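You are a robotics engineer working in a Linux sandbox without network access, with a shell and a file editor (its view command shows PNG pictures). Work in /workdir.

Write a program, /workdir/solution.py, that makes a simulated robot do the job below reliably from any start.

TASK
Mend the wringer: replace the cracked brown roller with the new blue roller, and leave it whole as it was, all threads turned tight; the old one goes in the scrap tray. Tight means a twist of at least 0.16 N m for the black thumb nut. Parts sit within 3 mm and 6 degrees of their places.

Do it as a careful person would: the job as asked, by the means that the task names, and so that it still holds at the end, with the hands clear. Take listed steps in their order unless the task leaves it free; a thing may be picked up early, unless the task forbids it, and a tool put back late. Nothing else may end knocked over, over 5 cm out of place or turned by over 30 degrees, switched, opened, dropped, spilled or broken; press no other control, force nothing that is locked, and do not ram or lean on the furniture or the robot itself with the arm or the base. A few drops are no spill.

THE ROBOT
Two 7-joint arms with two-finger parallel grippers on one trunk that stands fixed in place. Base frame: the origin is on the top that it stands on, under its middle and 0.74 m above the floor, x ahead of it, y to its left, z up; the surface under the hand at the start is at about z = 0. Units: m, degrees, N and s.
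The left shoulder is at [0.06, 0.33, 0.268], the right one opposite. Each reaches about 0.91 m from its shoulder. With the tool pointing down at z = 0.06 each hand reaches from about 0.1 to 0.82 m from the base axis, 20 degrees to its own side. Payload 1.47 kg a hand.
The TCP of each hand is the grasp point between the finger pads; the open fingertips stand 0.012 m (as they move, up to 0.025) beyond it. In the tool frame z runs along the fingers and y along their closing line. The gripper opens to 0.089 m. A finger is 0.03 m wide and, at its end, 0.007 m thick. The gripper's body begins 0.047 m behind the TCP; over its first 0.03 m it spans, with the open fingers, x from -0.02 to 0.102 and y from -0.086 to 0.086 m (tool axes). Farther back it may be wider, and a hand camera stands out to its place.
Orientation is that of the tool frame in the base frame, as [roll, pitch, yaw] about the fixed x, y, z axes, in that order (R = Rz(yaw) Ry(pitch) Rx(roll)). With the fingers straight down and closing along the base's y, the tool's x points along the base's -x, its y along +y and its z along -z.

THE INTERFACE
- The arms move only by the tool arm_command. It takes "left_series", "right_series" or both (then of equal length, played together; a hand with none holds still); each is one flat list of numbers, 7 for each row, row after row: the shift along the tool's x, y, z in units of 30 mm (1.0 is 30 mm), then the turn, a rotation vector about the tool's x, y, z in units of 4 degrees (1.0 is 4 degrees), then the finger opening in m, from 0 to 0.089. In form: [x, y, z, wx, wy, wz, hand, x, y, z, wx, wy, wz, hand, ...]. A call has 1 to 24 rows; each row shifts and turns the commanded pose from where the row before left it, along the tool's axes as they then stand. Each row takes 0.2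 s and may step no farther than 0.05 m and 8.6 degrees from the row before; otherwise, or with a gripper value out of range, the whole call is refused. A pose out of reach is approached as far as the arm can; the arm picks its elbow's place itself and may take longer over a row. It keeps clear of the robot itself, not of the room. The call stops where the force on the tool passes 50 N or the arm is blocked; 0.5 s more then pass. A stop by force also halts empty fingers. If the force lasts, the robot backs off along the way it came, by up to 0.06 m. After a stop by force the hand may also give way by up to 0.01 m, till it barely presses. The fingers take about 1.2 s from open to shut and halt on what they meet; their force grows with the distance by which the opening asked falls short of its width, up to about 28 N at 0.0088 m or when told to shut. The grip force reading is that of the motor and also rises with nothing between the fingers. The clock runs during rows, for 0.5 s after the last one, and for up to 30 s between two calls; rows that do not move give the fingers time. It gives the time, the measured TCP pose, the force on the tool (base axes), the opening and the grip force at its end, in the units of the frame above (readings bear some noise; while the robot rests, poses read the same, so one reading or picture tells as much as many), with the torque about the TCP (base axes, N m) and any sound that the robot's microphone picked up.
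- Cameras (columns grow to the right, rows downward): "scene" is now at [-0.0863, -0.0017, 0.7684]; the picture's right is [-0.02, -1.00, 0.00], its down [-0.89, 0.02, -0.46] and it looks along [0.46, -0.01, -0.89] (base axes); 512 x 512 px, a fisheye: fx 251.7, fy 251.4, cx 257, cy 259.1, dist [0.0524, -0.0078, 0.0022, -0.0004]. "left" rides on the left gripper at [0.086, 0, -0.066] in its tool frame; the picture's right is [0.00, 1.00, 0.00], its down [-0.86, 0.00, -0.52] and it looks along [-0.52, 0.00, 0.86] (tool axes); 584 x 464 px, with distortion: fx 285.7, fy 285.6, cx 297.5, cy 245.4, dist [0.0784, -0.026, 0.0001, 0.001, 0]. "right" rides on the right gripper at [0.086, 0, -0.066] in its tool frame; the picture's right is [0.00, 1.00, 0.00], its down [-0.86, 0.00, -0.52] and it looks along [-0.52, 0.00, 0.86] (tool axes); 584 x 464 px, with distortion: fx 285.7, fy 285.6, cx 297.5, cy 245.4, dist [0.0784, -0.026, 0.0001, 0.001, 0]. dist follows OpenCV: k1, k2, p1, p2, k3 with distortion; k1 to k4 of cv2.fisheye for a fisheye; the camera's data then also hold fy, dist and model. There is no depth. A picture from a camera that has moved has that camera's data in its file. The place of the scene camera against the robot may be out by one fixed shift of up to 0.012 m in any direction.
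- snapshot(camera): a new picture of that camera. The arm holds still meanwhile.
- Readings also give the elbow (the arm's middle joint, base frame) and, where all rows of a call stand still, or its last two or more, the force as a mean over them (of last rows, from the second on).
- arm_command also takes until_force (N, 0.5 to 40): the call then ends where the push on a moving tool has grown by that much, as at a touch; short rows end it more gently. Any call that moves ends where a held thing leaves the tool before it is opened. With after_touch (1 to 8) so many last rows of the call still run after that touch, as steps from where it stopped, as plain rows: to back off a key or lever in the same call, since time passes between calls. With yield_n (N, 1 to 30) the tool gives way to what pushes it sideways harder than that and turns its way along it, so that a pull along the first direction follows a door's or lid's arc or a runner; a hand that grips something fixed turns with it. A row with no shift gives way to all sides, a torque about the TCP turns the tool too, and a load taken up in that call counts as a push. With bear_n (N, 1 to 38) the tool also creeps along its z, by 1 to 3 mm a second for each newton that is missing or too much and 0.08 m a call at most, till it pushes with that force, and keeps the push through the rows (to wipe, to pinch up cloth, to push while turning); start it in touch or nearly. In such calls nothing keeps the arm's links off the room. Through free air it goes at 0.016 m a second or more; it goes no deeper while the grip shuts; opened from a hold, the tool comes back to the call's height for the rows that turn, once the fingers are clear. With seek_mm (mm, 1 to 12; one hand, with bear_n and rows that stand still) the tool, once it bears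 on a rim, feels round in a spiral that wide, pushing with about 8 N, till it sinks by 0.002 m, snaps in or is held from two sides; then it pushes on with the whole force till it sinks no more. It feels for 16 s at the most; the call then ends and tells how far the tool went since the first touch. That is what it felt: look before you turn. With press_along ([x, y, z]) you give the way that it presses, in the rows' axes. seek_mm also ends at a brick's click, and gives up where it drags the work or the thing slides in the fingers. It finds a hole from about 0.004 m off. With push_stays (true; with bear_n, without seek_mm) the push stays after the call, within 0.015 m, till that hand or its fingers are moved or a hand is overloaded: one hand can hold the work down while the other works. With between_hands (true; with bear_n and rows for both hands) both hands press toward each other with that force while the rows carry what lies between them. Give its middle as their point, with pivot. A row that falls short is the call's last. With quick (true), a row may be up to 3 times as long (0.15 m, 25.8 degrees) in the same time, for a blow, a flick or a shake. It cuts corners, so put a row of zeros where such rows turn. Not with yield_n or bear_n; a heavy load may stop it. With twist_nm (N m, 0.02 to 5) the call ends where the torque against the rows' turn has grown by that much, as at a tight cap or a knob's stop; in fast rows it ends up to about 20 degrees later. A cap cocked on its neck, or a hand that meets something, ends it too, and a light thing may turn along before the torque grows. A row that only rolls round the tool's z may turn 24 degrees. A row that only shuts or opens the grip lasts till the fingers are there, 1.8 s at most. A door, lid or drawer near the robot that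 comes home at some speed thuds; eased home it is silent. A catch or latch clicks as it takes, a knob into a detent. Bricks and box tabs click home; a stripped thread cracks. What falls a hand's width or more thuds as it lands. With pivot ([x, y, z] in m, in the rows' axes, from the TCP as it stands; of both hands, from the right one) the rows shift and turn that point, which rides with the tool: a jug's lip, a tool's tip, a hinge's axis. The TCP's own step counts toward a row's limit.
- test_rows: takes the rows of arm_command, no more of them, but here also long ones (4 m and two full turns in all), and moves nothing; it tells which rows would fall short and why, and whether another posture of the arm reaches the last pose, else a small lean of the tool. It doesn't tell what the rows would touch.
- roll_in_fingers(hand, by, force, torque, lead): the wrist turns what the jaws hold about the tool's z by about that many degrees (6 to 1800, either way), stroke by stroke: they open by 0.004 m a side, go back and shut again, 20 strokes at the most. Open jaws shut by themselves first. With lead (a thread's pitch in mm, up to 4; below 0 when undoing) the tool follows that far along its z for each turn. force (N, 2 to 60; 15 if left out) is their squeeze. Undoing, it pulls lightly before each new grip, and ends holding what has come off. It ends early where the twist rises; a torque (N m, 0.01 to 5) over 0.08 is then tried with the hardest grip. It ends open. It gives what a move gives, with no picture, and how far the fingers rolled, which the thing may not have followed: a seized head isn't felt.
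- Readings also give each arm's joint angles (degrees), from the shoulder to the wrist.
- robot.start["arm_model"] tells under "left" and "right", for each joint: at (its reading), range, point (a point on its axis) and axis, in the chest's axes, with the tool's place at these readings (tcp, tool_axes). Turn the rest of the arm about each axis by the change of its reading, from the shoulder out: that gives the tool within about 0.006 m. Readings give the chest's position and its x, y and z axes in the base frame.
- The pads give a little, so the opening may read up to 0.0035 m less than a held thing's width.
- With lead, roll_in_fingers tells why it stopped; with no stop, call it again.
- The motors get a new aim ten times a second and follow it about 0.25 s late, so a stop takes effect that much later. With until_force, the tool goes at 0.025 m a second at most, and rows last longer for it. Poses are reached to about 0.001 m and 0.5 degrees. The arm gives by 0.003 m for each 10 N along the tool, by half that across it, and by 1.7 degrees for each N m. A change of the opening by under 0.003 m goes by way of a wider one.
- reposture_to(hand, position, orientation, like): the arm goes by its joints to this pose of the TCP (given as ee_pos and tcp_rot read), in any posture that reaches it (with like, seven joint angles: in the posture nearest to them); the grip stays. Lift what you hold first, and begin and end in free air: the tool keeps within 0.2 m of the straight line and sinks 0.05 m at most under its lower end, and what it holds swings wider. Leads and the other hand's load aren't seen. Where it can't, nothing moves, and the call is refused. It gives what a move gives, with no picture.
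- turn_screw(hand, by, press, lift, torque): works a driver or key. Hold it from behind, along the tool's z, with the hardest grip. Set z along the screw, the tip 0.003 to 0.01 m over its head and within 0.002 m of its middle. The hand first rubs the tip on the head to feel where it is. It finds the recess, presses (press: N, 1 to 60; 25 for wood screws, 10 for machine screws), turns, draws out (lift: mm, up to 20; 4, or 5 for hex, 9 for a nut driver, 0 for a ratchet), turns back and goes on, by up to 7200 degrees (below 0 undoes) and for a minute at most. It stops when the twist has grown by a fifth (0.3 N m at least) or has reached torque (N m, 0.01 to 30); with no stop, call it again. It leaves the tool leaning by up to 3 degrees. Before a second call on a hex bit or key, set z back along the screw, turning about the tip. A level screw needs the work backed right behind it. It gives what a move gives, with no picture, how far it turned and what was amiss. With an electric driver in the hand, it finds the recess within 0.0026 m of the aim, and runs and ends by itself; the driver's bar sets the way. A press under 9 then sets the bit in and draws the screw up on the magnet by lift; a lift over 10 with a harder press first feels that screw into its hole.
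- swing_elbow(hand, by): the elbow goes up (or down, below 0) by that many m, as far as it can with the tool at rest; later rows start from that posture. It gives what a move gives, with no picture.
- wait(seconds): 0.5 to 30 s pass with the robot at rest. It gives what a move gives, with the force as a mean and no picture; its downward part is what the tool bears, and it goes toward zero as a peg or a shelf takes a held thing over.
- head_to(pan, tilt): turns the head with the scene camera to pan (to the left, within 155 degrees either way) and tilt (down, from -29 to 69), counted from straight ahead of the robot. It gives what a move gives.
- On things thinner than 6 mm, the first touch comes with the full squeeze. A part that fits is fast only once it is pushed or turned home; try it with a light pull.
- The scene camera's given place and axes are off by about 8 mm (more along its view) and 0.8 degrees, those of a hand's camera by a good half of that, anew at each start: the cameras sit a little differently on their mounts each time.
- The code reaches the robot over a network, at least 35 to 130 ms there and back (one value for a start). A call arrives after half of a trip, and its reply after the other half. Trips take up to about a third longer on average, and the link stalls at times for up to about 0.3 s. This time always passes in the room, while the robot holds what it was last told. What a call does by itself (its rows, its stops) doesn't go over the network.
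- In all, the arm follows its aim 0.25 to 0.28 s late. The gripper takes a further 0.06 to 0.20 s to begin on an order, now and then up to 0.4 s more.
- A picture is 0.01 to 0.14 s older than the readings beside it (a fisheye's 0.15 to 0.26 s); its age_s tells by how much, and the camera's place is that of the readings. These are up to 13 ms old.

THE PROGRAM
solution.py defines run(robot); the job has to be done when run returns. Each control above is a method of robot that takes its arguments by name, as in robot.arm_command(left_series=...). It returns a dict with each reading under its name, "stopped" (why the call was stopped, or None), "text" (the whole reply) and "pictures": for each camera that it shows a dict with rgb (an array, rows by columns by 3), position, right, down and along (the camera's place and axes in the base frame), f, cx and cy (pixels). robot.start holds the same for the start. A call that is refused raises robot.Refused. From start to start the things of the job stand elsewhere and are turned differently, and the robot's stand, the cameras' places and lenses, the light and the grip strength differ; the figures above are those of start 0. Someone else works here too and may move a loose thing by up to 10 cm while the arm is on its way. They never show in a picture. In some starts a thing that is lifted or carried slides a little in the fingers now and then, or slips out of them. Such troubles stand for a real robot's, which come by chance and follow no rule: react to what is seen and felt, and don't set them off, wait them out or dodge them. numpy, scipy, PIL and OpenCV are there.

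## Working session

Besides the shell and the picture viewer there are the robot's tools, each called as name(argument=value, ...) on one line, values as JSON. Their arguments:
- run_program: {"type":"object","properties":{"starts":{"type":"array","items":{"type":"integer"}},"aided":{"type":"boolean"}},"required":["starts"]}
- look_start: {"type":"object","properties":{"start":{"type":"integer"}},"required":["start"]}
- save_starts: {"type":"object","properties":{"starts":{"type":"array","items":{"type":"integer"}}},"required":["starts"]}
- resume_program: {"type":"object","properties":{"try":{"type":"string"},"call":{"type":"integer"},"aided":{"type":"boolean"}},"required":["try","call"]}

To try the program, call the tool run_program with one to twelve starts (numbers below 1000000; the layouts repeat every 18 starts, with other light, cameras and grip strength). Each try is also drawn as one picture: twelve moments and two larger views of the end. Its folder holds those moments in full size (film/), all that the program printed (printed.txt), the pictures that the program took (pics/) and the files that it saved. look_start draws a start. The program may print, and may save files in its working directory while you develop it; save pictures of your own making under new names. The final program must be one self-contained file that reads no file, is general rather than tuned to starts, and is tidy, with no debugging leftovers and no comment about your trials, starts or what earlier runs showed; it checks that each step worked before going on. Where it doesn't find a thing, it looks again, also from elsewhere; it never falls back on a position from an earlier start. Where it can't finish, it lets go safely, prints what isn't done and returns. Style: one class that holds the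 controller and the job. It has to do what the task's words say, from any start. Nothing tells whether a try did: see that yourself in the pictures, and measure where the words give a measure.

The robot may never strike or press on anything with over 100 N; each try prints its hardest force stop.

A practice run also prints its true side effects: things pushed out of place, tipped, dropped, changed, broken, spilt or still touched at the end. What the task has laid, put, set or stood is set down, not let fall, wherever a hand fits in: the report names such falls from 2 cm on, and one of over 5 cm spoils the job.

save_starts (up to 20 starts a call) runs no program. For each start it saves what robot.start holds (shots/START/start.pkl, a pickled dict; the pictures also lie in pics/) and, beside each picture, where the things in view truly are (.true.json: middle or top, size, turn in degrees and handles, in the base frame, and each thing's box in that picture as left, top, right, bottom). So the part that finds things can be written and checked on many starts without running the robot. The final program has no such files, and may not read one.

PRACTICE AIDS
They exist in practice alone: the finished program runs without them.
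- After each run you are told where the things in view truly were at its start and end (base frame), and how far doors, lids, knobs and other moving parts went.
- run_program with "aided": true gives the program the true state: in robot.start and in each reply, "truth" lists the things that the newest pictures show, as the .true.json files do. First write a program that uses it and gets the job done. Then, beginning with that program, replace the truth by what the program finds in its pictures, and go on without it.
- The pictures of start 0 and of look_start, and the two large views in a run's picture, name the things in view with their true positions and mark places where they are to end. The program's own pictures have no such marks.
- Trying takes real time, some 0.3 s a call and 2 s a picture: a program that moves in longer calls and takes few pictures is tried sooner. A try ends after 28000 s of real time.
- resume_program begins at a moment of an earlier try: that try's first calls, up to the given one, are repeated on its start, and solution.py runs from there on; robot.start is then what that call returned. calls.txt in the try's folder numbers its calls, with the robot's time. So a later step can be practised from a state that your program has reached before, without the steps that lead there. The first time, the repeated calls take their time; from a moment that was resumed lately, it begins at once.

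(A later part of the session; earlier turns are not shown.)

```bash
cd /workdir && cat dev/p1b.py
```

```text
# Sizes of the parts (m). A thing's frame stands under its middle, x along the wringer's axis.
ROD_SPAN, CHEEK_SPAN = 0.15, 0.105
PITCH, THREAD = 0.00125, 0.009
RUBBER = cylinder(0.02, (-0.0717, 0.0717), 'x') + [0, 0, 0.02]
RODS = [cylinder(0.004, (0.0, 0.2015)) + [x, 0, 0] for x in (-ROD_SPAN, ROD_SPAN)]
CHEEKS = [box((x - 0.007, x + 0.007), (-half, half), (0.0, top))
          for x in (-CHEEK_SPAN, CHEEK_SPAN) for half, top in ((0.042, 0.09), (0.024, 0.128))]
BASE = [box((-0.168, 0.168), (-0.05, 0.05), (0.0, 0.01)), box((-0.1, 0.1), (-0.02, 0.02), (0.0, 0.08)),
        box((0.07, 0.1), (-0.05, 0.05), (0.0, 0.08))]
CRANK = box((0.115, 0.24), (-0.05, 0.05), (0.0, 0.14))
BLOCK = [box((-0.012, -0.0082), (-0.012, 0.012), (0.0, 0.028)), box((0.0082, 0.012), (-0.012, 0.012), (0.0, 0.028)),
         box((-0.0082, 0.0082), (-0.0065, 0.0065), (0.0, 0.028)), cylinder(0.0045, (0.028, 0.042), sides=12)]
SPRING = cylinder(0.009, (0.0, 0.03), sides=24)
SPRING_SEAT = shift(z=0.028)

# Where the parts sit in the wringer, whose x points to the crank, and how far above that they enter it.
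SEATS = {'near nut': shift(-ROD_SPAN, 0, 0.1865), 'far nut': shift(ROD_SPAN, 0, 0.1865), 'bar': shift(z=0.166),
         'near spring': shift(-CHEEK_SPAN, 0, 0.136), 'far spring': shift(CHEEK_SPAN, 0, 0.136),
         'near bearing': shift(-CHEEK_SPAN, 0, 0.108), 'far bearing': shift(CHEEK_SPAN, 0, 0.108),
         'old roller': shift(z=0.082), 'new roller': shift(z=0.082)}
ENTRY = {'nut': 0.006, 'bar': 0.0355, 'spring': 0.014, 'bearing': 0.019, 'roller': 0.034}
SEARCH = [(0.0, 0.0)] + [(r * np.cos(a), r * np.sin(a))
                         for r in (0.0008, 0.0016) for a in np.radians([0, 180, 90, 270, 45, 225, 135, 315])]

MAP_CORNER, MAP_CELL, MAP_SHAPE = np.array([-0.35, -0.95]), 0.005, (400, 260)
TABLE_MIDDLE = np.array([0.2, 0.0])
LOW, HOVER, STROKE = 0.025, 0.055, 300.0
TURN_LEANS = (-15.0, 60.0)


def patch(length, width, z, x=0.0):
    return box((x - length / 2, x + length / 2), (-width / 2, width / 2), (z,))


def model(solids, pattern, colour=None, mix=None, **details):
    """What the program knows about a kind of thing in one way of resting.

    solids: its convex pieces; pattern: (colour, flat region, weight) as seen from above; mix: the blend of
    redness, blueness and brightness in which its outline stands out; outlined and hiding: the pieces that make
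    this outline and those that may cover it; period: the turn after which it looks the same (0 if round).
    For gripping: the height z and width of the grip, the opening beforehand, how far the fingertips may reach
    beyond the grip and that lie off the middle, and the hand's headings, leans and rolls."""
    usual = dict(outlined=solids, hiding=[], period=180, offsets=(0,), headings=(0, 180), leans=(0,), rolls=(0,),
                 turns_to=None)
    return SimpleNamespace(solids=solids, pattern=pattern, colour=colour, mix=mix, **{**usual, **details})


def toppled(kind, z, turning, **details):
    """The model of a small part that rests another way up, with its grip at height z."""
    upright = vars(MODELS[kind])
    rest = shift(z=z) @ turning @ shift(z=-upright['z'])
    moved = {key: [placed(rest, solid) for solid in upright[key]] for key in ('solids', 'outlined', 'hiding')}
    usual = dict(z=z, rest=rest, period=360, headings=(0, 180), leans=(0, 20), depths=(z - 0.0022, z - 0.008, z - 0.013),
                 turns_to=kind)
    return SimpleNamespace(**{**upright, **moved, **usual, **details})


def spot(colour, size, z, weight):
    return [(colour, patch(size, size, z), weight), (colour, patch(0.065, 0.065, z), -weight)]


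ROLLER = dict(solids=[RUBBER, cylinder(0.009, (-0.118, 0.118), 'x') + [0, 0, 0.02]], outlined=[RUBBER], z=0.02,
              width=0.04, opening=0.056, depths=(0.017, 0.008, 0.003), offsets=(0, 0.015, -0.015, 0.03, -0.03),
              leans=(0, 15, 30), rolls=(0, 8, -8, 16, -16, 26, -26))
ROUND = dict(period=0, headings=range(0, 360, 15))
MODELS = {
    'wringer': model([*BASE, *CHEEKS, *RODS, CRANK],
                     [('wood', patch(0.25, 0.024, 0.186), 0.3), ('green', patch(0.32, 0.09, 0.01), 0.3),
                      ('dark', patch(0.02, 0.02, 0.2, ROD_SPAN), 0.2), ('dark', patch(0.02, 0.02, 0.2, -ROD_SPAN), 0.2)]),
    'tray': model([box((-0.14, 0.14), (-0.055, 0.055), (0.0, 0.03))],
                  [('grey', patch(0.27, 0.1, 0.015), 2.2), ('grey', patch(0.33, 0.16, 0.015), -2.2)], 'grey', (0, 2, -0.5)),
    'new roller': model(pattern=[('blue', patch(0.15, 0.04, 0.02), 1.0)], colour='blue', mix=(-1, 1, 0), **ROLLER),
    'old roller': model(pattern=[('wood', patch(0.15, 0.04, 0.02), 1.6), ('wood', patch(0.21, 0.075, 0.02), -1.6)],
                        colour='wood', mix=(2, -1, 0), **ROLLER),
    'bar': model([box((-0.168, 0.168), (-0.017, 0.017), (0.0, 0.02))],
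                 [('wood', patch(0.336, 0.034, 0.015), 1.7), ('wood', patch(0.36, 0.08, 0.015), -1.7)], 'wood', (3, -1, 0.6),
                 z=0.01, width=0.034, opening=0.052, depths=(0.0078, 0.004, 0.0), offsets=(0, 0.025, -0.025), leans=(0, 15, 30)),
    'nut': model([cylinder(0.0152, (0.006, 0.017)), cylinder(0.0095, (0.0, 0.006))], spot('dark', 0.024, 0.012, 1.3),
                 'dark', (0, 2, -0.5), z=0.0115, width=0.0304, opening=0.046, depths=(0.0093,), **ROUND),
    'bearing': model([*BLOCK, placed(SPRING_SEAT, SPRING)], spot('brass', 0.026, 0.016, 2.5), 'metal', (1, -1.5, 0),
                     outlined=BLOCK, hiding=[placed(SPRING_SEAT, SPRING)],
                     z=0.015, width=0.024, opening=0.036, depths=(0.003,), headings=(90, -90), leans=(32,)),
    'spring': model([SPRING], spot('grey', 0.018, 0.012, 1.6), 'grey', (0, 2, 0),
                    z=0.015, width=0.018, opening=0.034, depths=(0.003,), **ROUND),
}
MODELS['lying nut'] = toppled('nut', 0.0152, turn('y', 90))
MODELS['upturned nut'] = toppled('nut', 0.0055, turn('y', 180), turns_to='lying nut', **ROUND)
MODELS['lying bearing'] = toppled('bearing', 0.012, turn('y', 90))
MODELS['edgewise bearing'] = toppled('bearing', 0.012, turn('y', 90) @ turn('z', 90))
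MODELS['lying spring'] = toppled('spring', 0.009, turn('y', 90), period=180)


def kind_of(name):
    return name.split()[-1]


def holds(part):
    """Ways to hold a part, each as two lists of (cost, tool pose in its frame): for taking it and for setting
    it down. A round part may be set down turned about its axis, and a toppled one is turned up on the way."""
    def tools(cost, z, headings, lean, rolls, offset, inward):
        back = shift(inward[0], 0, inward[1] - tip_reach(part.width))
        return [(cost + abs(roll) / 60, turn('z', heading) @ shift(offset, 0, z) @ downward(0, lean, roll) @ back)
                for heading in headings for roll in rolls]

    ways = []
    for lean, depth, offset in itertools.product(part.leans, part.depths, part.offsets):
        cost = (lean - part.leans[0]) / 60 + (part.depths[0] - depth) / 0.016 + (offset / 0.025) ** 2 + 2 * bool(part.turns_to)
        poses = tools(cost, part.z, part.headings, lean, part.rolls, offset, (0, depth))
        ways += [(poses, poses)] if len(poses) > 2 or part.turns_to else [([pose], [pose]) for pose in poses]
    if part.turns_to:
        leans, heights = np.radians(TURN_LEANS), np.array([part.z, MODELS[part.turns_to].z])
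        inward = np.linalg.solve(np.transpose([-np.sin(leans), np.cos(leans)]), heights - 0.0025 - 0.015 * abs(np.sin(leans)))
        headings = range(0, 360, part.period or 15), range(0, 360, 30)
        ways.append([tools(0, z, heading, lean, (0,), 0, inward) for z, heading, lean in zip(heights, headings, TURN_LEANS)])
    return ways


def tones(rgb):
    """Redness, blueness and brightness of each pixel against the table top's."""
    logs = np.log(cv2.GaussianBlur(rgb.astype(np.float32), (0, 0), 0.9) + 10)
    image = np.dstack([logs[..., 0] - logs[..., 1], logs[..., 2] - logs[..., 1], logs[..., 1]])
    pixels, table = image[::3, ::3].reshape(-1, 3), np.array([0.06, -0.24, 5.1], np.float32)
    for reach in (0.09, 0.06, 0.04):
        near = (np.abs(pixels[:, :2] - table[:2]) < [reach, 1.5 * reach]).all(1) & (pixels[:, 2] > 4.5)
        if near.mean() > 0.03:
            table = np.median(pixels[near], axis=0)
    return image - table


def colour_mask(image, colour):
    red, blue, light = image[..., 0], image[..., 1], image[..., 2]
    redder, bluer = red + 0.13 * light, blue - 0.2 * light
    neutral = (bluer > 0.08) & (blue > 0.02) & (blue < 0.33) & (red > -0.18) & (red < 0.08)
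    brass = (red - blue > 0.4) & (blue < -0.15)
    return {
        'table': lambda: (np.abs(redder) < 0.04) & (np.abs(bluer) < 0.06) & (light > -1.0),
        'wood': lambda: (redder > 0.06) & (bluer < -0.02) & (light > -1.0),
        'brass': lambda: brass,
        'metal': lambda: brass | neutral,
        'green': lambda: (red < -0.2) & (blue < 0.2),
        'blue': lambda: (red < -0.25) & (blue > 0.33),
        'grey': lambda: neutral,
        'dark': lambda: neutral & (light < -0.35),
        'white': lambda: neutral & (light > -0.35),
    }[colour]()


def project(view, camera, points):
    """Pixels of points as `camera` sees them; NaN outside the lens's field."""
    x, y, z = np.moveaxis(placed(inv(camera), points), -1, 0)
    k, radius = view['dist'], np.hypot(x, y) + 1e-12
    off_axis = np.arctan2(radius, z)
    if view['model'] == 'fisheye':
        scale = off_axis * np.polyval([*k[3::-1], 1], off_axis ** 2) / radius
        u, v = x * scale, y * scale
    else:
        x, y = (np.tan(np.minimum(off_axis, 1.0)) * value / radius for value in (x, y))
        square = x * x + y * y
        scale = np.polyval([k[4], k[1], k[0], 1], square)
        u = x * scale + 2 * k[2] * x * y + k[3] * (square + 2 * x * x)
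        v = y * scale + 2 * k[3] * x * y + k[2] * (square + 2 * y * y)
    pixels = np.stack([view['cx'] + view['f'] * u, view['cy'] + view['fy'] * v], -1)
    return np.where((off_axis < 1.1)[..., None], pixels, np.nan)


def look_up(image, pixels):
    """Image values at an array (rows x columns x 2) of pixels; 0 outside."""
    pixels = np.nan_to_num(pixels, nan=-9.0).astype(np.float32)
    return cv2.remap(image.astype(np.float32), pixels, None, cv2.INTER_LINEAR)


def fill_hull(image, points, value):
    points = points[np.isfinite(points[:, 0])]
    if len(points) > 2:
        cv2.fillConvexPoly(image, cv2.convexHull(np.round(points * 16).astype(np.int32)), float(value), shift=4)
    return image


def grid(origin, cell, shape, z):
    """Points of a level grid whose columns run along x and rows along y."""
    rows, columns = np.indices(shape)
    return np.dstack([origin[0] + cell * columns, origin[1] + cell * rows, np.full(shape, z)])
```

```bash
cd /workdir && cat dev/p2.py dev/p3.py
```

```text
class WringerRepair:
    def __init__(self, robot):
        self.robot = robot
        self.state = robot.start
        self.opening = dict.fromkeys(HANDS, OPEN)
        self.mount = {camera: np.eye(4) for camera in HANDS + ('scene',)}
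        self.calibrated = set()
        self.arms = {hand: self.read_arm(hand) for hand in HANDS}
        self.hands = HANDS
        self.ground = np.full(MAP_SHAPE, LOW, np.float32)
        self.poses = {}
        self.seated = set()
        self.held = None

    # ---- kinematics

    def read_arm(self, hand):
        model, chest = self.robot.start['arm_model'][hand], self.robot.start['chest position']
        axes = np.array(model['axis']) / np.linalg.norm(model['axis'], axis=1)[:, None]
        tool = shift(*np.add(model['tcp'], chest))
        tool[:3, :3] = Rotation.from_matrix(np.transpose(model['tool_axes'])).as_matrix()
        return dict(axes=axes, points=np.add(model['point'], chest), at=np.array(model['at']),
                    range=np.array(model['range']), tool=tool, sense=np.sign(axes[0, 2]))

    def forward(self, hand, joints):
        arm, frame, points, axes = self.arms[hand], np.eye(4), [], []
        for axis, point, angle in zip(arm['axes'], arm['points'], np.radians(joints - arm['at'])):
            points.append(placed(frame, point))
            axes.append(frame[:3, :3] @ axis)
            joint = spin(axis * angle)
            joint[:3, 3] = point - joint[:3, :3] @ point
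            frame = frame @ joint
        return frame @ arm['tool'], np.array(points), np.array(axes)

    def solve(self, hand, pose):
        """Joint angles of the elbow-up posture for a tool pose, or None."""
        arm, wrist = self.arms[hand], pose[:3, 3] - 0.25 * pose[:3, 2]
        if np.linalg.norm(wrist - arm['points'][1]) > 0.74:
            return None
        azimuth = self.azimuth(hand, wrist)
        roll = wrap(azimuth - bearing_of(pose[:3, 1]) - 90)
        joints = np.array([arm['sense'] * azimuth, -10, 0, 120, 0, 70, arm['sense'] * roll])
        lowest, highest = (arm['range'] + [3, -3]).T
        for step in range(30):
            tool, points, axes = self.forward(hand, joints)
            error = np.r_[pose[:3, 3] - tool[:3, 3], 0.3 * turn_vector(pose @ inv(tool))]
            if np.linalg.norm(error) < 3e-4:
                return joints
            jacobian = np.vstack([np.cross(axes, tool[:3, 3] - points).T, 0.3 * axes.T])
            if step < 15:
                jacobian[:, 2] = 0
            else:
                jacobian[:, (joints <= lowest) | (joints >= highest)] = 0
            change = jacobian.T @ np.linalg.solve(jacobian @ jacobian.T + 1e-4 * np.eye(6), error)
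            joints = joints + np.degrees(change) * min(1, 0.4 / np.abs(change).max())
            joints[6] = wrap(joints[6])
            joints = np.clip(joints, lowest, highest)
        return None

    def shoulder(self, hand):
        return self.arms[hand]['points'][0, :2]

    def azimuth(self, hand, point):
        return bearing_of(point[:2] - self.shoulder(hand))

    def heading(self, hand, pose):
        """Where the hand's camera points, counted from the arm's azimuth."""
        return wrap(bearing_of(pose[:3, 1]) + 90 - self.azimuth(hand, pose[:3, 3]))

    def around_shoulder(self, hand, azimuth, radius, z, lean):
        return shift(*self.shoulder(hand), z) @ turn('z', azimuth) @ shift(radius) @ downward(0, lean)

    def lookout(self, hand, outward=40, radius=0.28):
        """A high pose, at an azimuth counted from straight ahead toward the hand's own side."""
        return self.around_shoulder(hand, outward * np.sign(self.shoulder(hand)[1]), radius, 0.42, 20)

    # ---- motion

    def tool(self, hand):
        pose = shift(*self.state[hand + '_ee_pos'])
        pose[:3, :3] = Rotation.from_euler('xyz', self.state[hand + '_tcp_rot'], degrees=True).as_matrix()
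        return pose

    def width(self, hand):
        return self.state[hand + '_grip_width']

    def joints(self, hand):
        return np.array(self.state[hand + '_joint angles'])

    def rows(self, hand, poses, step, angle):
        rows, start = [], self.tool(hand)
        for pose in poses:
            distance, degrees = gap(start, pose)
            count = max(1, int(np.ceil(max(distance / step, degrees / angle))))
            change = inv(start) @ pose
            rotation = turn_vector(change) / count
            for i in range(count):
                along = placed(spin(-rotation * i), change[:3, 3] / count)
                rows.append([*along / 0.03, *np.degrees(rotation) / 4, self.opening[hand]])
            start = pose
        return rows

    def send(self, hand, rows, **options):
        """Plays rows; returns why they were stopped, or None."""
        for i in range(0, len(rows), 24):
            series = {hand + '_series': np.ravel(rows[i:i + 24]).tolist()}
            self.state = self.robot.arm_command(**series, **options)
            if self.state['stopped']:
                return self.state['stopped']
        return None

    def move(self, hand, *poses, step=0.03, angle=7.0, **options):
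        return self.send(hand, self.rows(hand, poses, step, angle), **options)

    def settle(self, hand, pose, tolerance=0.0006):
        for _ in range(4):
            distance, degrees = gap(self.tool(hand), pose)
            if distance < tolerance and degrees < 0.4:
                break
            self.move(hand, pose)
        return gap(self.tool(hand), pose)[0] < 0.003

    def grip(self, hand, opening):
        self.opening[hand] = opening
        self.send(hand, [[0, 0, 0, 0, 0, 0, opening]])

    def swing(self, hand, pose):
        """Takes an empty hand to a high pose by its joints, in the elbow-up posture."""
        joints = self.solve(hand, pose)
        if joints is None:
            return False
        angles = Rotation.from_matrix(pose[:3, :3]).as_euler('xyz', degrees=True)
        try:
            self.state = self.robot.reposture_to(hand=hand, position=pose[:3, 3].tolist(),
                                                 orientation=angles.tolist(), like=joints.tolist())
        except self.robot.Refused:
            return False
        return gap(self.tool(hand), pose)[0] < 0.01

    # ---- vision

    def look(self, camera):
        picture = self.robot.snapshot(camera=camera)['pictures'][camera]
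        view = dict(picture, camera=camera, stated=np.eye(4), fingers=[])
        view['stated'][:3] = np.transpose([view['right'], view['down'], view['along'], view['position']])
        view['tones'] = tones(view['rgb'])
        if camera in HANDS:
            view['fingers'] = [placed(self.tool(camera), solid) for solid in finger_solids(self.width(camera))]
        return view

    def eye(self, view):
        return view['stated'] @ self.mount[view['camera']]

    def unhidden(self, view, solids=()):
        """Mask of the pixels that neither the fingers nor the given solids cover."""
        covered = np.zeros(view['rgb'].shape[:2], np.uint8)
        for solid in [*view['fingers'], *solids]:
            between = np.concatenate([solid, (solid[:, None] + solid[::3]).reshape(-1, 3) / 2])
            pixels = project(view, self.eye(view), between)
            pixels = pixels[np.isfinite(pixels[:, 0])]
            if len(pixels) > 2:
                fill_hull(covered, pixels, 1)
        margin = 3 if view['camera'] in self.calibrated else 16
        return cv2.dilate(covered, np.ones((2 * margin + 1,) * 2, np.uint8)) == 0

    def votes(self, views, colour, points):
        """For a grid of points: how many views show the colour there, and how many show the place."""
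        shown, seen = 0.0, 0.0
        for view in views:
            pixels, clear = project(view, self.eye(view), points), self.unhidden(view)
            shown = shown + look_up(colour_mask(view['tones'], colour) & clear, pixels)
            seen = seen + look_up(clear, pixels)
        return shown, seen

    def match(self, views, name, centre, reach, cell=0.004, avoid=()):
        """The best level placement of a thing's pattern within `reach` of `centre`, and its score."""
        pattern = PATTERNS.get(name) or PATTERNS[kind_of(name)]
        half = int(max(np.linalg.norm(region[:, :2], axis=1).max() for _, region, _ in pattern) / cell) + 1
        size = 2 * (int(reach / cell) + half) + 1
        places = grid(np.subtract(centre[:2], cell * (size // 2)), cell, (size, size), 0.0)
        layers = []
        for colour, region, _ in pattern:
            shown, seen = self.votes(views, colour, places + [0, 0, region[0, 2]])
            layers.append(np.minimum(shown / np.maximum(0.7 * seen, 1.0), 1.0).astype(np.float32))
        allowed = np.linalg.norm(places[..., :2] - centre[:2], axis=2) <= reach
        for point in avoid:
            allowed &= np.linalg.norm(places[..., :2] - point[:2], axis=2) > 0.025
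        best, best_score = None, -np.inf
        for yaw in range(0, 180, 3) if half * cell > 0.05 else (0,):
            score = np.where(allowed, 0.0, -9.0)
            for layer, (_, region, weight) in zip(layers, pattern):
                kernel = np.zeros((2 * half + 1,) * 2, np.float32)
                fill_hull(kernel, placed(turn('z', yaw), region)[:, :2] / cell + half, 1)
                score += cv2.filter2D(layer, -1, kernel * (weight / kernel.sum()))
            if score.max() > best_score:
                best_score = score.max()
                best = shift(*places.reshape(-1, 3)[score.argmax()]) @ turn('z', yaw)
        return best, best_score

    def outline(self, view, solids, pose):
        """Points on the solids' silhouette (in their own frame) with its outward normals in the picture."""
        eye, points, normals, hulls = self.eye(view), [], [], []
        flats = []
        for solid in solids:
            seen = placed(inv(eye) @ pose, solid)
            flats.append((seen[:, :2] / np.maximum(seen[:, 2:], 0.004)).astype(np.float32))
            hulls.append(cv2.convexHull(flats[-1], returnPoints=False)[:, 0])
        for index, (solid, hull) in enumerate(zip(solids, hulls)):
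            others = [flats[j][hulls[j]] for j in range(len(solids)) if j != index]
            for a, b in zip(solid[hull], solid[np.roll(hull, -1)]):
                count = int(np.clip(np.linalg.norm(b - a) / 0.002, 1, 30))
                for point in a + np.outer((np.arange(count) + 0.5) / count, b - a):
                    seen = placed(inv(eye) @ pose, point)
                    flat = tuple(seen[:2] / max(seen[2], 0.004))
                    if all(cv2.pointPolygonTest(other, flat, False) < 0 for other in others):
                        points.append(point)
                        normals.append(point + 0.01 * (b - a))
        points, ahead = np.array(points), np.array(normals)
        along = project(view, eye, placed(pose, ahead)) - project(view, eye, placed(pose, points))
        return points, along[:, ::-1] * [1, -1] / np.linalg.norm(along, axis=1)[:, None]

    def edges(self, view, name, pose, reach):
        """Outline points, their normals, the pixels of the edges found across them, and weights."""
        solids, hiding, mix = OUTLINES.get(name) or OUTLINES[kind_of(name)]
        points, normals = self.outline(view, solids, pose)
        pixels = project(view, self.eye(view), placed(pose, points))
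        steps = np.arange(-reach - 2.0, reach + 2.1, 0.5)
        lines = pixels[:, None] + steps[:, None] * normals[:, None]
        profile = look_up(view['tones'] @ np.float32(mix), lines)
        clear = look_up(self.unhidden(view, [placed(pose, solid) for solid in hiding]), lines) > 0.99
        fall = (profile[:, :-8] + profile[:, 2:-6] - profile[:, 6:-2] - profile[:, 8:]) / 2
        fall = np.where(clear[:, :-8] & clear[:, 8:], np.maximum(fall, 0), 0)
        steps = steps[4:-4]
        peak = np.argmax(fall * (1 - 0.4 * np.abs(steps) / reach), axis=1)
        near = fall ** 4 * (np.abs(steps - steps[peak, None]) <= 2) + 1e-12
        found = pixels + normals * ((near @ steps) / near.sum(1))[:, None]
        weights = np.clip(fall.max(1) / 0.3, 0, 1) ** 2
        usable = clear[:, len(clear[0]) // 2 - 4] & clear[:, len(clear[0]) // 2 + 4]
        return points[usable], normals[usable], found[usable], weights[usable]

    def fit(self, views, name, pose, slack, reaches=(12, 8, 5, 3, 3), mount_slack=None):
        """Fits a thing's outline to the edges in the views.

        `slack` tells how far the pose may shift (m) and turn (degrees) about its own axes; with
        `mount_slack` the camera's mount is fitted along. Returns the pose and the share of the
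        outline that lies on an edge."""
        def changed(frame, change):
            return frame @ shift(*change[:3]) @ spin(np.radians(change[3:6]))

        camera = views[0]['camera']
        scales = np.r_[slack, np.zeros(6) if mount_slack is None else mount_slack, 1.0]
        free, state = np.flatnonzero(scales), np.zeros(13)
        start, mount, support = pose, self.mount[camera], 0.0
        for reach in reaches:
            found = [self.edges(view, name, pose, reach) for view in views]
            weights = np.concatenate([edges[3] for edges in found])
            if len(weights) < 8:
                return pose, 0.0

            def misfit(values):
                change = values * scales
                thing, fixing = changed(start, change[:6]), changed(mount, change[6:12])
                return np.nan_to_num(np.concatenate([
                    np.sum((project(view, view['stated'] @ fixing, placed(thing, points)) - pixels) * normals, 1)
                    for view, (points, normals, pixels, _) in zip(views, found)]) + change[12])

            residuals = misfit(state)
            slopes = np.transpose([(misfit(state + 0.01 * np.eye(13)[i]) - residuals) / 0.01 for i in free])
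            step = np.zeros(len(free))
            for spread in np.geomspace(reach, 0.25 * reach, 6):
                trust = 0.3 * weights / (1 + ((residuals + slopes @ step) / spread) ** 2) ** 2
                step = -np.linalg.solve(slopes.T @ (trust[:, None] * slopes) + np.eye(len(free)),
                                        slopes.T @ (trust * residuals) + state[free])
            state[free] += step
            pose = changed(start, (state * scales)[:6])
            self.mount[camera] = changed(mount, (state * scales)[6:12])
            support = np.mean(weights * (np.abs(misfit(state) - state[12] / 2) < 1.5))
        return pose, support
```

```bash
cd /workdir && cat dev/p4.py
```

```text
    # ---- the room

    def pillars(self):
        return np.array([*map(self.shoulder, HANDS), (0.0, 0.0)])

    def chart(self, views):
        """Maps the heights of what stays: bare table, low things and the tall white leaflet."""
        floor = grid(MAP_CORNER, MAP_CELL, MAP_SHAPE, 0.0)
        bare = self.votes(views, 'table', floor)[0] > 0.5
        _, labels, sizes, _ = cv2.connectedComponentsWithStats(cv2.erode(np.uint8(bare), np.ones((7, 7), np.uint8)))
        top = cv2.convexHull(cv2.findNonZero(np.uint8(labels == 1 + sizes[1:, cv2.CC_STAT_AREA].argmax())))
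        top = fill_hull(np.zeros(MAP_SHAPE, np.uint8), top[:, 0], 1) > 0
        ground = np.where(bare & top, 0, LOW).astype(np.float32)
        unknown = ~bare & (self.footprints(self.poses, 0.03) == 0)
        unknown &= np.linalg.norm(floor[..., None, :2] - self.pillars(), axis=3).min(2) > 0.13
        unknown = cv2.morphologyEx(np.uint8(unknown), cv2.MORPH_OPEN, np.ones((9, 9), np.uint8)) > 0
        for z in np.arange(0.07, 0.26, 0.03):
            white, table = (self.votes(views, colour, floor + [0, 0, z])[0] for colour in ('white', 'table'))
            ground[(white > 1.5) & (table < 0.5) & unknown] = z + 0.03
        ground = np.where(unknown, cv2.dilate(ground, np.ones((9, 9), np.uint8)), ground)
        ground[self.footprints(self.poses, 0.015) > 0] = 0
        self.ground = cv2.morphologyEx(ground, cv2.MORPH_OPEN, np.ones((3, 3), np.uint8))

    def footprints(self, names, margin, ground=None):
        heights = np.zeros(MAP_SHAPE, np.float32) if ground is None else ground
        for name in names:
            for solid in SHAPES[kind_of(name)]:
                points = placed(self.poses[name], solid)
                layer = fill_hull(np.zeros_like(heights), (points[:, :2] - MAP_CORNER) / MAP_CELL, points[:, 2].max())
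                heights = np.maximum(heights, layer)
        size = 2 * round(margin / MAP_CELL) + 1
        return cv2.dilate(heights, cv2.getStructuringElement(cv2.MORPH_ELLIPSE, (size, size)))

    def heights(self, margin, without=()):
        return self.footprints([name for name in self.poses if name not in without], margin, self.ground)

    def headroom(self, heights, points):
        cells = np.round((points[:, :2] - MAP_CORNER) / MAP_CELL).astype(int)
        columns, rows = np.clip(cells, 0, np.subtract(MAP_SHAPE[::-1], 1)).T
        return (points[:, 2] - heights[rows, columns]).min()

    def touches_pillar(self, points):
        distances = np.linalg.norm(points[:, None, :2] - self.pillars(), axis=2).min(1)
        return (distances < np.where(points[:, 2] > 0.17, 0.1, 0.07)).any()

    def parking(self, name):
        """Free places on the table for a part as (cost, pose), the handiest first."""
        kind, home, hand = kind_of(name), self.poses[name], self.hands[0]
        room = cv2.distanceTransform((self.heights(0.0, [name]) == 0).astype(np.uint8), cv2.DIST_L2, 5) * MAP_CELL
        floor = grid(MAP_CORNER, MAP_CELL, MAP_SHAPE, 0.0)
        room = np.minimum(room, np.linalg.norm(floor[..., None, :2] - self.pillars(), axis=3).min(2) - 0.11)
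        places = floor[::4, ::4]
        radius = np.linalg.norm(places[..., :2] - self.shoulder(hand), axis=2)
        costs = np.linalg.norm(places[..., :2] - home[:2, 3], axis=2) * 4 + np.maximum(abs(radius - 0.42) - 0.12, 0) * 15
        length = np.ptp(np.concatenate(SHAPES[kind])[:, 0]) if kind in ('bar', 'roller') else 0.0
        spots = []
        for swing in range(-180, 180, 30) if kind != 'nut' else (0,):
            level = turn('z', bearing_of(home[:3, 0]) + swing)
            spine = placed(level, [[x, 0, 0] for x in np.linspace(-length / 2, length / 2, 9)])
            clear = np.min([look_up(room, ((places + point)[..., :2] - MAP_CORNER) / MAP_CELL) for point in spine], 0)
            total = costs + abs(swing) / 240 + np.maximum(0.075 - clear, 0) * 20
            spots += [(cost, shift(*place) @ level) for cost, place in zip(total[clear > 0.05], places[clear > 0.05])]
        return sorted(spots, key=lambda spot: spot[0])[:600]

    # ---- planning

    def route(self, hand, start, end, load=None, without=()):
        """Tool poses from start to end that pass round the shoulder and over all things, or None.

        `load` holds the points of a carried part in the tool's frame."""
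        def polar(pose):
            azimuth, heading = self.azimuth(hand, pose[:3, 3]), self.heading(hand, pose)
            tilt = turn_vector(inv(downward(azimuth + heading)) @ pose)
            return np.array([azimuth, np.linalg.norm(pose[:2, 3] - self.shoulder(hand)), heading, *tilt])

        heights, points = self.heights(0.02, without), gripper_points(self.opening[hand])
        points = points if load is None else np.concatenate([points, load])
        first, last = polar(start), polar(end)
        span = np.abs(last - first)
        count = int(max(span[0] / 3, span[1] / 0.02, (span[0] + span[2]) / 7, span[3:].max() / 0.1)) + 3
        best, best_cost = None, np.inf
        for bulge, timing in itertools.product((0.0, -0.05, 0.05, 0.1, 0.2), (1.0, 0.5, 2.0)):
            level = []
            for share in np.linspace(0, 1, count + int(abs(bulge) / 0.01)):
                azimuth, radius, heading, *tilt = first + (last - first) * share ** np.array([1, 1, timing, 1, 1, 1])
                level.append(shift(*self.shoulder(hand)) @ turn('z', azimuth) @ shift(radius + bulge * np.sin(np.pi * share))
                             @ downward(heading) @ spin(tilt))
            needed = np.array([0.018 - self.headroom(heights, placed(pose, points)) for pose in level])
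            needed[[0, -1]] = np.maximum(needed[[0, -1]], [start[2, 3], end[2, 3]])
            needed = maximum_filter1d(needed, 3)
            needed = np.minimum(np.maximum.accumulate(needed), np.maximum.accumulate(needed[::-1])[::-1])
            path = [shift(z=z) @ pose for z, pose in zip(needed, level)]
            cost = needed.max() + 0.3 * abs(bulge) + 0.01 * (timing != 1)
            if cost < best_cost and not (load is not None and any(self.touches_pillar(placed(p, load)) for p in path)):
                best, best_cost = path, cost
        return best

    def strain(self, hand, pose, opening, maps):
        """How awkward a tool pose is; infinite where it is out of reach or the hand would touch something.

        `maps` are height maps with growing margins."""
        points = placed(pose, gripper_points(opening))
        tight = [self.headroom(heights, points) < 0.001 for heights in maps]
        joints = None if tight[0] else self.solve(hand, pose)
        if joints is None:
            return np.inf
        limits = self.arms[hand]['range']
        spare = np.minimum(joints - limits[:, 0], limits[:, 1] - joints)
        return sum(tight) ** 2 * 0.7 + np.sum(np.maximum(1 - spare / 20, 0) ** 2) + abs(joints[6]) / 600 + abs(joints[4]) / 150

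    def reachable(self, hand, poses):
        rows = self.rows(hand, poses, 4.0, 180.0)
        try:
            reply = self.robot.test_rows(**{hand + '_series': np.ravel(rows).tolist()})
        except self.robot.Refused:
            return False
        return 'every row is in reach' in reply['text']

    def options(self, hand, name, targets, grasp=None):
        """Ways to take a part and set it down, as (cost, tool pose there, tool pose at the target, target)."""
        kind = kind_of(name)
        opening, without = GRIPS[kind]['opening'], [name, 'tray'] if name == 'old roller' else [name]
        maps = [self.heights(margin, without) for margin in (0.0, 0.005, 0.01)]

        def rated(pose, way):
            around = [self.ground] if kind == 'bearing' and pose[2, 3] > 0.06 else maps
            tools = [(cost + self.strain(hand, pose @ tool, opening, around), pose @ tool) for cost, tool in way]
            return sorted((tool for tool in tools if tool[0] < np.inf), key=lambda tool: tool[0])[:3]

        found = []
        for way in holds(kind):
            picks = rated(self.poses[name], way) if grasp is None else [(0.0, grasp)]
            puts = ((cost, target, rated(target, way)) for cost, target in targets if picks)
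            for cost, target, tools in itertools.islice((put for put in puts if put[2]), 4):
                found += [(cost + a + b + abs(self.heading(hand, pick) - self.heading(hand, put)) / 500, pick, put, target)
                          for a, pick in picks for b, put in tools]
        return sorted(found, key=lambda option: option[0])

    def plan(self, hand, name, targets, grasp=None):
        """The best option for which the robot confirms the whole way, or None."""
        def thinned(path, count):
            return [path[i] for i in np.linspace(0, len(path) - 1, count).round().astype(int)]

        for _, pick, put, target in self.options(hand, name, targets, grasp)[:150]:
            load = placed(inv(pick) @ self.poses[name], lattice(SHAPES[kind_of(name)]))
            there = [] if grasp is not None else thinned(self.route(hand, self.tool(hand), pick), 7) + [pick]
            onward = self.route(hand, pick, put, load, [name])
            if onward and self.reachable(hand, [*there, *thinned(onward, 12), put]):
                return pick, put, target
        return None

    # ---- moving about

    def relocate(self, hand, pose):
        """Takes an empty hand up, over to above the pose by its joints, and down to it."""
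        here = self.tool(hand)
        for outward in (0.0, 0.1):
            away = turn('z', self.azimuth(hand, here[:3, 3]))[:3, 0] * outward
            self.move(hand, shift(*away) @ at_height(here, max(here[2, 3], 0.36)), step=0.045)
            if self.tool(hand)[2, 3] > 0.34:
                break
        high = at_height(pose, max(pose[2, 3], 0.36))
        if not self.swing(hand, high):
            self.swing(hand, self.around_shoulder(hand, self.azimuth(hand, pose[:3, 3]), 0.35, 0.38, 0))
            self.move(hand, *self.route(hand, self.tool(hand), pose))
        self.move(hand, pose, step=0.045)

    def travel(self, hand, pose):
        """Takes an empty hand over all things to a pose that is open from above."""
        natural = self.solve(hand, self.tool(hand))
        if natural is not None and np.abs(natural - self.joints(hand)).max() < 25:
            self.move(hand, *self.route(hand, self.tool(hand), pose), pose, step=0.04)
        if gap(self.tool(hand), pose)[0] > 0.006 or gap(self.tool(hand), pose)[1] > 2:
            self.relocate(hand, pose)
        return gap(self.tool(hand), pose)[0] < 0.006

    def stow(self, hand):
        if gap(self.tool(hand), self.lookout(hand))[0] > 0.02:
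            self.relocate(hand, self.lookout(hand))

    def overlook(self, hand, point, height=0.2, heading=0.0):
        """Puts the other hand away and takes a picture from above a point."""
        self.stow(HANDS[1 - HANDS.index(hand)])
        radius = np.clip(np.linalg.norm(point[:2] - self.shoulder(hand)), 0.27, 0.68)
        pose = self.around_shoulder(hand, self.azimuth(hand, point), radius, 0.0, min((radius - 0.27) * 150, 20))
        pose = pose @ turn('z', -heading)
        needed = 0.03 - self.headroom(self.heights(0.02), placed(pose, gripper_points(OPEN)))
        self.opening[hand] = OPEN
        self.travel(hand, shift(z=max(needed, point[2] + height)) @ pose)
        return self.look(hand)
```

```bash
cd /workdir && cat dev/p5.py
```

```text
    # ---- finding things

    def survey(self):
        """Pictures of the whole table from both hands."""
        views = []
        for hand in HANDS:
            self.grip(hand, OPEN)
            self.stow(hand)
        for hand in HANDS:
            for outward, radius in ((-10, 0.33), (-50, 0.33), (95, 0.25), (40, 0.28)):
                if self.swing(hand, self.lookout(hand, outward, radius)):
                    views.append(self.look(hand))
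            self.stow(hand)
        return views

    def find_things(self):
        views = self.survey()
        self.state = self.robot.head_to(pan=0, tilt=60)
        overall = self.look('scene')
        for name in ('wringer', 'tray', 'new roller'):
            pose, score = self.match([overall, *views], name, TABLE_MIDDLE, 0.85, 0.006)
            note('found', name, fmt(pose), round(score, 2))
            if score < 0.4:
                views += [self.overlook(self.nearest_hand(pose), pose[:3, 3], 0.35)] + self.survey()
                pose, score = self.match(views, name, TABLE_MIDDLE, 0.85, 0.006)
            if score < 0.3:
                raise RuntimeError(f'the {name} is not to be seen')
            self.poses[name] = pose
        ends = [self.poses['wringer'] @ turn('z', yaw) for yaw in (0, 180)]
        self.poses['wringer'] = max(ends, key=lambda frame: self.handle_score(views, frame))
        self.chart(views)
        self.fill_wringer()
        middle = (self.poses['wringer'] + self.poses['new roller'])[:2, 3] / 2
        self.hands = sorted(HANDS, key=lambda hand: np.linalg.norm(middle - self.shoulder(hand)))

    def handle_score(self, views, frame):
        """How well the views agree on a wooden crank handle at the frame's far end."""
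        points = placed(frame, grid((0.19, -0.06), 0.004, (31, 9), 0.128))
        (wood, seen), (table, _) = self.votes(views, 'wood', points), self.votes(views, 'table', points)
        note('handle', ((wood - table).mean(1) / np.maximum(seen.mean(1), 2)).max())
        return ((wood - table).mean(1) / np.maximum(seen.mean(1), 2)).max()

    def fill_wringer(self):
        self.seated = set(SEATS) - {'new roller'}
        self.poses.update({name: self.seat(name) for name in self.seated})

    def seat(self, name):
        return self.poses['wringer'] @ SEATS[name]

    def nearest_hand(self, pose):
        near = np.linalg.norm(pose[:2, 3] - self.shoulder(self.hands[0])) < 0.7
        return self.hands[0] if near else min(HANDS, key=lambda hand: np.linalg.norm(pose[:2, 3] - self.shoulder(hand)))

    def circle(self, hand, pose, distance, stops=((-135, 0), (-45, 25), (45, 0), (135, 25))):
        """Pictures of a nut from round about."""
        views, azimuth = [], self.azimuth(hand, pose[:3, 3])
        for heading, lean in stops:
            aim = shift(*pose[:3, 3]) @ shift(z=0.0135) @ downward(azimuth + heading, lean) @ shift(z=-distance)
            if views:
                self.move(hand, aim)
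            else:
                self.travel(hand, aim)
            views.append(self.look(hand))
        return views

    def measure_wringer(self):
        """Measures the two nuts' places, and with them how the working hand's camera sits."""
        hand, rods = self.hands[0], {}
        for name in ('far nut', 'near nut'):
            pose, views = self.poses[name], []
            for distance in (0.05,) if self.calibrated else (0.13, 0.05):
                views += self.circle(hand, pose, distance)
                reaches = (20, 16, 10, 5, 3, 3) if distance > 0.1 else (10, 5, 3, 3)
                pose, support = self.fit(views, name, pose, (0.01, 0.01, 0.001, 0, 0, 0), reaches,
                                         None if self.calibrated else (0.004,) * 3 + (0.4,) * 3)
                note('rod', name, fmt(pose), round(support, 2))
            if support < 0.6:
                raise RuntimeError(f'the {name} is not to be seen on the wringer')
            self.calibrated.add(hand)
            rods[name] = pose[:2, 3]
        span = rods['far nut'] - rods['near nut']
        if abs(np.linalg.norm(span) - 2 * ROD_SPAN) > 0.004:
            raise RuntimeError('the nuts are not where the wringer has its rods')
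        self.poses['wringer'] = shift(*(rods['near nut'] + span / 2)) @ turn('z', bearing_of(span))
        note('wringer', fmt(self.poses['wringer']), np.linalg.norm(span))
        self.fill_wringer()

    def recognise(self, views, name, reach):
        """Pose and fit of the thing that lies on the table near its last known place."""
        known, kind = self.poses[name], kind_of(name)
        twins = [pose[:3, 3] for other, pose in self.poses.items()
                 if other != name and kind_of(other) == kind and other not in self.seated]
        found, score = self.match(views, name, known[:3, 3], reach, 0.002 if kind in ('nut', 'bearing') else 0.004, twins)
        last = bearing_of(known[:3, 0])
        yaws = {'nut': [last], 'bearing': last + np.arange(-75, 91, 15)}.get(kind, [bearing_of(found[:3, 0])])
        fits = [self.fit(views, name, shift(*found[:3, 3]) @ turn('z', last + wrap(2 * (yaw - last)) / 2), level_slack(name))
                for yaw in yaws]
        pose, support = max(fits, key=lambda fit: fit[1])
        note('recognise', name, fmt(found), round(score, 2), fmt(pose), round(support, 2), 'moved', np.round(gap(pose, known), 4))
        return pose, support if score > 0.15 else 0.0

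    def locate(self, name):
        """Looks for a loose thing where it was last, then all over the table. Returns the picture."""
        for attempt in range(5):
            known = self.poses[name]
            view = self.overlook(self.nearest_hand(known), known[:3, 3] * [1, 1, 0], 0.25 if kind_of(name) in ('bar', 'tray') else 0.17)
            pose, support = self.recognise([view], name, 0.15)
            if support > 0.4:
                self.poses[name] = pose
                if gap(pose, known)[0] < 0.04:
                    return view
            else:
                pose, support = self.recognise(self.survey(), name, 0.6)
                self.poses[name] = pose
        raise RuntimeError(f'the {name} is not to be found')

    # ---- handling parts

    def holding(self, hand, name):
        return abs(self.width(hand) - GRIPS[kind_of(name)]['width']) < 0.004

    def squeeze(self, hand, name):
        self.grip(hand, GRIPS[kind_of(name)]['width'] - 0.014)
        return self.holding(hand, name)

    def let_go(self, hand, name):
        self.grip(hand, GRIPS[kind_of(name)]['opening'])
        self.held = None
        self.move(hand, shift(z=HOVER) @ self.tool(hand), step=0.015)

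    def choose(self, name, targets):
        """A hand that can take a part to one of the targets, and its plan."""
        for hand in self.hands:
            if max(np.linalg.norm(pose[:2, 3] - self.shoulder(hand)) for pose in (self.poses[name], targets[0][1])) < 0.8:
                if gap(self.tool(hand), self.lookout(hand))[0] < 0.02 or name in self.seated:
                    self.overlook(hand, self.poses[name][:3, 3], 0.15)
                self.opening[hand] = GRIPS[kind_of(name)]['opening']
                plan = self.plan(hand, name, targets)
                if plan:
                    return hand, plan
        raise RuntimeError(f'no hand can move the {name}')

    def close_in(self, hand, name, pick, views):
        """Brings the fingers round a part and grips it; False if it has gone or is badly held."""
        nominal = inv(pick) @ self.poses[name]
        if not self.travel(hand, shift(z=HOVER) @ pick):
            return False
        if name not in self.seated:
            view = self.look(hand)
            pose, support = self.fit([view], name, self.poses[name], level_slack(name))
            note('hover', name, fmt(pose), round(support, 2), np.round(gap(pose, self.poses[name]), 4))
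            if support < 0.4 or gap(pose, self.poses[name])[0] > (0.004 if hand in self.calibrated else 0.012):
                return False
            views = [other for other in views if other['camera'] == hand] + [view]
            self.poses[name] = self.fit(views, name, pose, level_slack(name), (5, 3, 3))[0]
            pick = self.poses[name] @ inv(nominal)
        self.settle(hand, shift(z=HOVER) @ pick, 0.001)
        stopped = self.move(hand, shift(z=0.002) @ pick, step=0.005, until_force=6)
        if not stopped and self.settle(hand, pick) and self.squeeze(hand, name):
            pose, support = self.in_fingers(hand, name, self.poses[name])
            if name in self.seated or (support > 0.35 and gap(pose, self.poses[name])[0] < 0.005):
                self.held = hand, name, inv(self.tool(hand)) @ pose
                return True
        self.let_go(hand, name)
        return False

    def in_fingers(self, hand, name, pose):
        """Where a part lies that has just been gripped: the fingers fix all but its place along them."""
        tool, kind = self.tool(hand), kind_of(name)
        across = tool[:3, 1]
        along = np.cross(across, [0, 0, 1])
        centre = placed(pose, [0, 0, GRIPS[kind]['z']])
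        pose = shift(*across * (across @ (tool[:3, 3] - centre))) @ pose
        twist = (bearing_of(across) - bearing_of(pose[:3, 0]) + 45) % 90 - 45
        pose = pose @ turn('z', twist)
        seen, support = self.fit([self.look(hand)], name, pose, (0.006, 0.006, 0, 0, 0, 0), (16, 10, 5, 3, 3))
        note('in fingers', name, fmt(pose), fmt(seen), round(support, 2), 'along', round(1000 * along @ (seen - pose)[:3, 3], 2))
        return (pose if kind == 'bar' else shift(*along * (along @ (seen - pose)[:3, 3])) @ pose), support

    def carry(self, hand, name, put, above):
        """Lifts the held part and brings it to `above` over the tool pose `put`."""
        load = placed(self.held[2], lattice(SHAPES[kind_of(name)]))
        start, end = self.tool(hand), shift(z=above) @ put
        if name in self.seated and self.move(hand, shift(z=ENTRY[kind_of(name)] + 0.008) @ start, step=0.005, until_force=20):
            if self.holding(hand, name):
                raise RuntimeError(f'the {name} sticks in the wringer')
        self.seated.discard(name)
        path = self.route(hand, self.tool(hand), end, load, [name])
        if path and self.holding(hand, name):
            self.move(hand, *path, end, step=0.025, angle=6)
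        self.poses[name] = self.tool(hand) @ self.held[2]
        return self.holding(hand, name) and gap(self.tool(hand), end)[0] < 0.006

    def set_down(self, hand, name, put, target):
        self.settle(hand, shift(z=0.015) @ put, 0.001)
        touched = self.move(hand, shift(z=-0.006) @ put, step=0.003, until_force=2.5)
        if not self.holding(hand, name):
            return False
        note('set down', name, round(1000 * (self.tool(hand) - put)[2, 3], 1), bool(touched))
        self.poses[name] = shift(*(self.tool(hand) - put)[:2, 3]) @ target
        self.let_go(hand, name)
        return True

    def fit_in(self, hand, name, put):
        """Lowers a held part onto its rods or into its slots, feeling round where it catches."""
        entry, frame = ENTRY[kind_of(name)], self.poses['wringer']
        for offset in SEARCH:
            aim = shift(*frame[:3, :2] @ offset) @ put
            self.settle(hand, shift(z=entry + 0.008) @ aim, 0.0004)
            for force in (3, 8):
                self.move(hand, shift(z=-0.005) @ aim, step=0.003, until_force=force)
                height = (self.tool(hand) - put)[2, 3]
                note('fit in', name, offset, force, round(1000 * height, 1), np.round(1000 * (self.tool(hand) - aim)[:2, 3], 1))
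                if not self.holding(hand, name):
                    return False
                if height < min(0.007, entry / 2):
                    return True
        return False

    def dropped(self, hand, name):
        note('DROPPED', name, fmt(self.tool(hand)))
        self.poses[name] = shift(*self.tool(hand)[:2, 3]) @ turn('z', bearing_of(self.poses[name][:3, 0]))
        self.held = None
        self.grip(hand, OPEN)

    def deliver(self, hand, name, put, target):
        """Takes the held part to its target; False if it was lost or had to be laid aside."""
        into_wringer = target[2, 3] > 0.06
        if self.carry(hand, name, put, ENTRY[kind_of(name)] + 0.012 if into_wringer else 0.03):
            if not into_wringer and self.set_down(hand, name, put, target):
                return True
            if into_wringer and self.fit_in(hand, name, put):
                self.poses[name] = self.seat(name)
                self.seated.add(name)
                if kind_of(name) != 'nut':
                    self.let_go(hand, name)
                return True
        if self.holding(hand, name):
            self.lay_aside(hand, name)
        else:
            self.dropped(hand, name)
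        return False

    def lay_aside(self, hand, name):
        """Parks the part that a hand holds."""
        self.poses[name] = self.tool(hand) @ self.held[2]
        plan = self.plan(hand, name, self.parking(name), self.tool(hand))
        if not plan:
            raise RuntimeError(f'there is no place for the {name}')
        _, put, target = plan
        if not (self.carry(hand, name, put, 0.03) and self.set_down(hand, name, put, target)):
            if self.holding(hand, name):
                raise RuntimeError(f'the {name} cannot be laid aside')
            self.dropped(hand, name)
            self.locate(name)

    def transfer(self, name, targets):
        """Takes a part to one of the (cost, pose) that `targets()` lists. Returns the hand that did it."""
        for _ in range(8):
            views = [] if name in self.seated else [self.locate(name)]
            hand, (pick, put, target) = self.choose(name, targets())
            goal = put @ inv(pick) @ self.poses[name]
            note('plan', name, hand, fmt(pick), np.round(pick[:3, 2], 2), fmt(put), np.round(put[:3, 2], 2))
            if self.close_in(hand, name, pick, views) and self.deliver(hand, name, goal @ inv(self.held[2]), target):
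                return hand
        raise RuntimeError(f'the {name} could not be moved')

    # ---- the nuts

    def on_rod(self, hand, name, rise, heading):
        """Tool pose for a nut that stands `rise` above its seat; the heading counts from the arm's azimuth."""
        place = self.seat(name)[:3, 3]
        return shift(*place) @ shift(z=0.028 + rise) @ downward(self.azimuth(hand, place) + heading)

    def roll_to(self, hand, heading, pitch=0.0, **options):
        now = self.heading(hand, self.tool(hand))
        count = int(abs(now - heading) / 23.9) + 1
        step = (now - heading) / count
        return self.send(hand, [[0, 0, pitch * step / 360 / 0.03, 0, 0, step / 4, self.opening[hand]]] * count, **options)

    def comes_off(self, hand):
        start = self.tool(hand)
        if not self.move(hand, shift(z=0.007) @ start, step=0.002, until_force=4):
            return True
        self.move(hand, start)
        return False

    def unscrew(self, name):
        hand, lead = self.hands[0], PITCH * STROKE / 360
        self.opening[hand] = GRIPS['nut']['opening']
        start = self.on_rod(hand, name, 0.0, -STROKE / 2)
        if not self.travel(hand, shift(z=0.03) @ start) or self.move(hand, start, step=0.005, until_force=8):
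            raise RuntimeError(f'the fingers do not get round the {name}')
        for stroke in range(20):
            rise = min(stroke * lead, THREAD)
            self.settle(hand, self.on_rod(hand, name, rise, -STROKE / 2), 0.001)
            if not self.squeeze(hand, name):
                raise RuntimeError(f'the {name} is not between the fingers')
            self.roll_to(hand, STROKE / 2, PITCH)
            if rise > THREAD / 2 and self.comes_off(hand):
                self.held = hand, name, inv(holds('nut')[0][0][1])
                self.seated.discard(name)
                return self.lay_aside(hand, name)
            self.grip(hand, 0.042)
            self.roll_to(hand, -STROKE / 2)
        raise RuntimeError(f'the {name} does not come off')

    def screw_on(self, name):
        hand = self.transfer(name, lambda: [(0.0, shift(z=THREAD) @ self.seat(name))])
        for stroke in range(1, 20):
            if self.roll_to(hand, -STROKE / 2, PITCH, twist_nm=0.12):
                break
            self.grip(hand, 0.042)
            self.roll_to(hand, STROKE / 2)
            self.settle(hand, self.on_rod(hand, name, max(THREAD - stroke * PITCH * STROKE / 360, 0), STROKE / 2), 0.001)
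            if not self.squeeze(hand, name):
                raise RuntimeError(f'the {name} is not between the fingers')
        self.state = self.robot.roll_in_fingers(hand=hand, by=360, force=30, torque=0.25, lead=1000 * PITCH)
        note('tight', stroke, self.state['stopped'], self.state.get('fingers rolled'))
        self.let_go(hand, name)

    # ---- the job

    def seats_for(self, name):
        return [(0.0, self.seat(name)), (1.0, self.seat(name) @ turn('z', 180))]

    def mend(self):
        self.find_things()
        self.measure_wringer()
        for name in ('far nut', 'near nut'):
            self.unscrew(name)
        for name in ('bar', 'far bearing', 'near bearing'):
            self.transfer(name, lambda: self.parking(name))
        self.locate('tray')
        self.transfer('old roller', lambda: [(0.0, self.poses['tray'] @ shift(z=0.004))])
        for name in ('new roller', 'near bearing', 'far bearing', 'bar'):
            self.transfer(name, lambda: self.seats_for(name))
        for name in ('near nut', 'far nut'):
            self.screw_on(name)
        for hand in HANDS:
            self.stow(hand)
```

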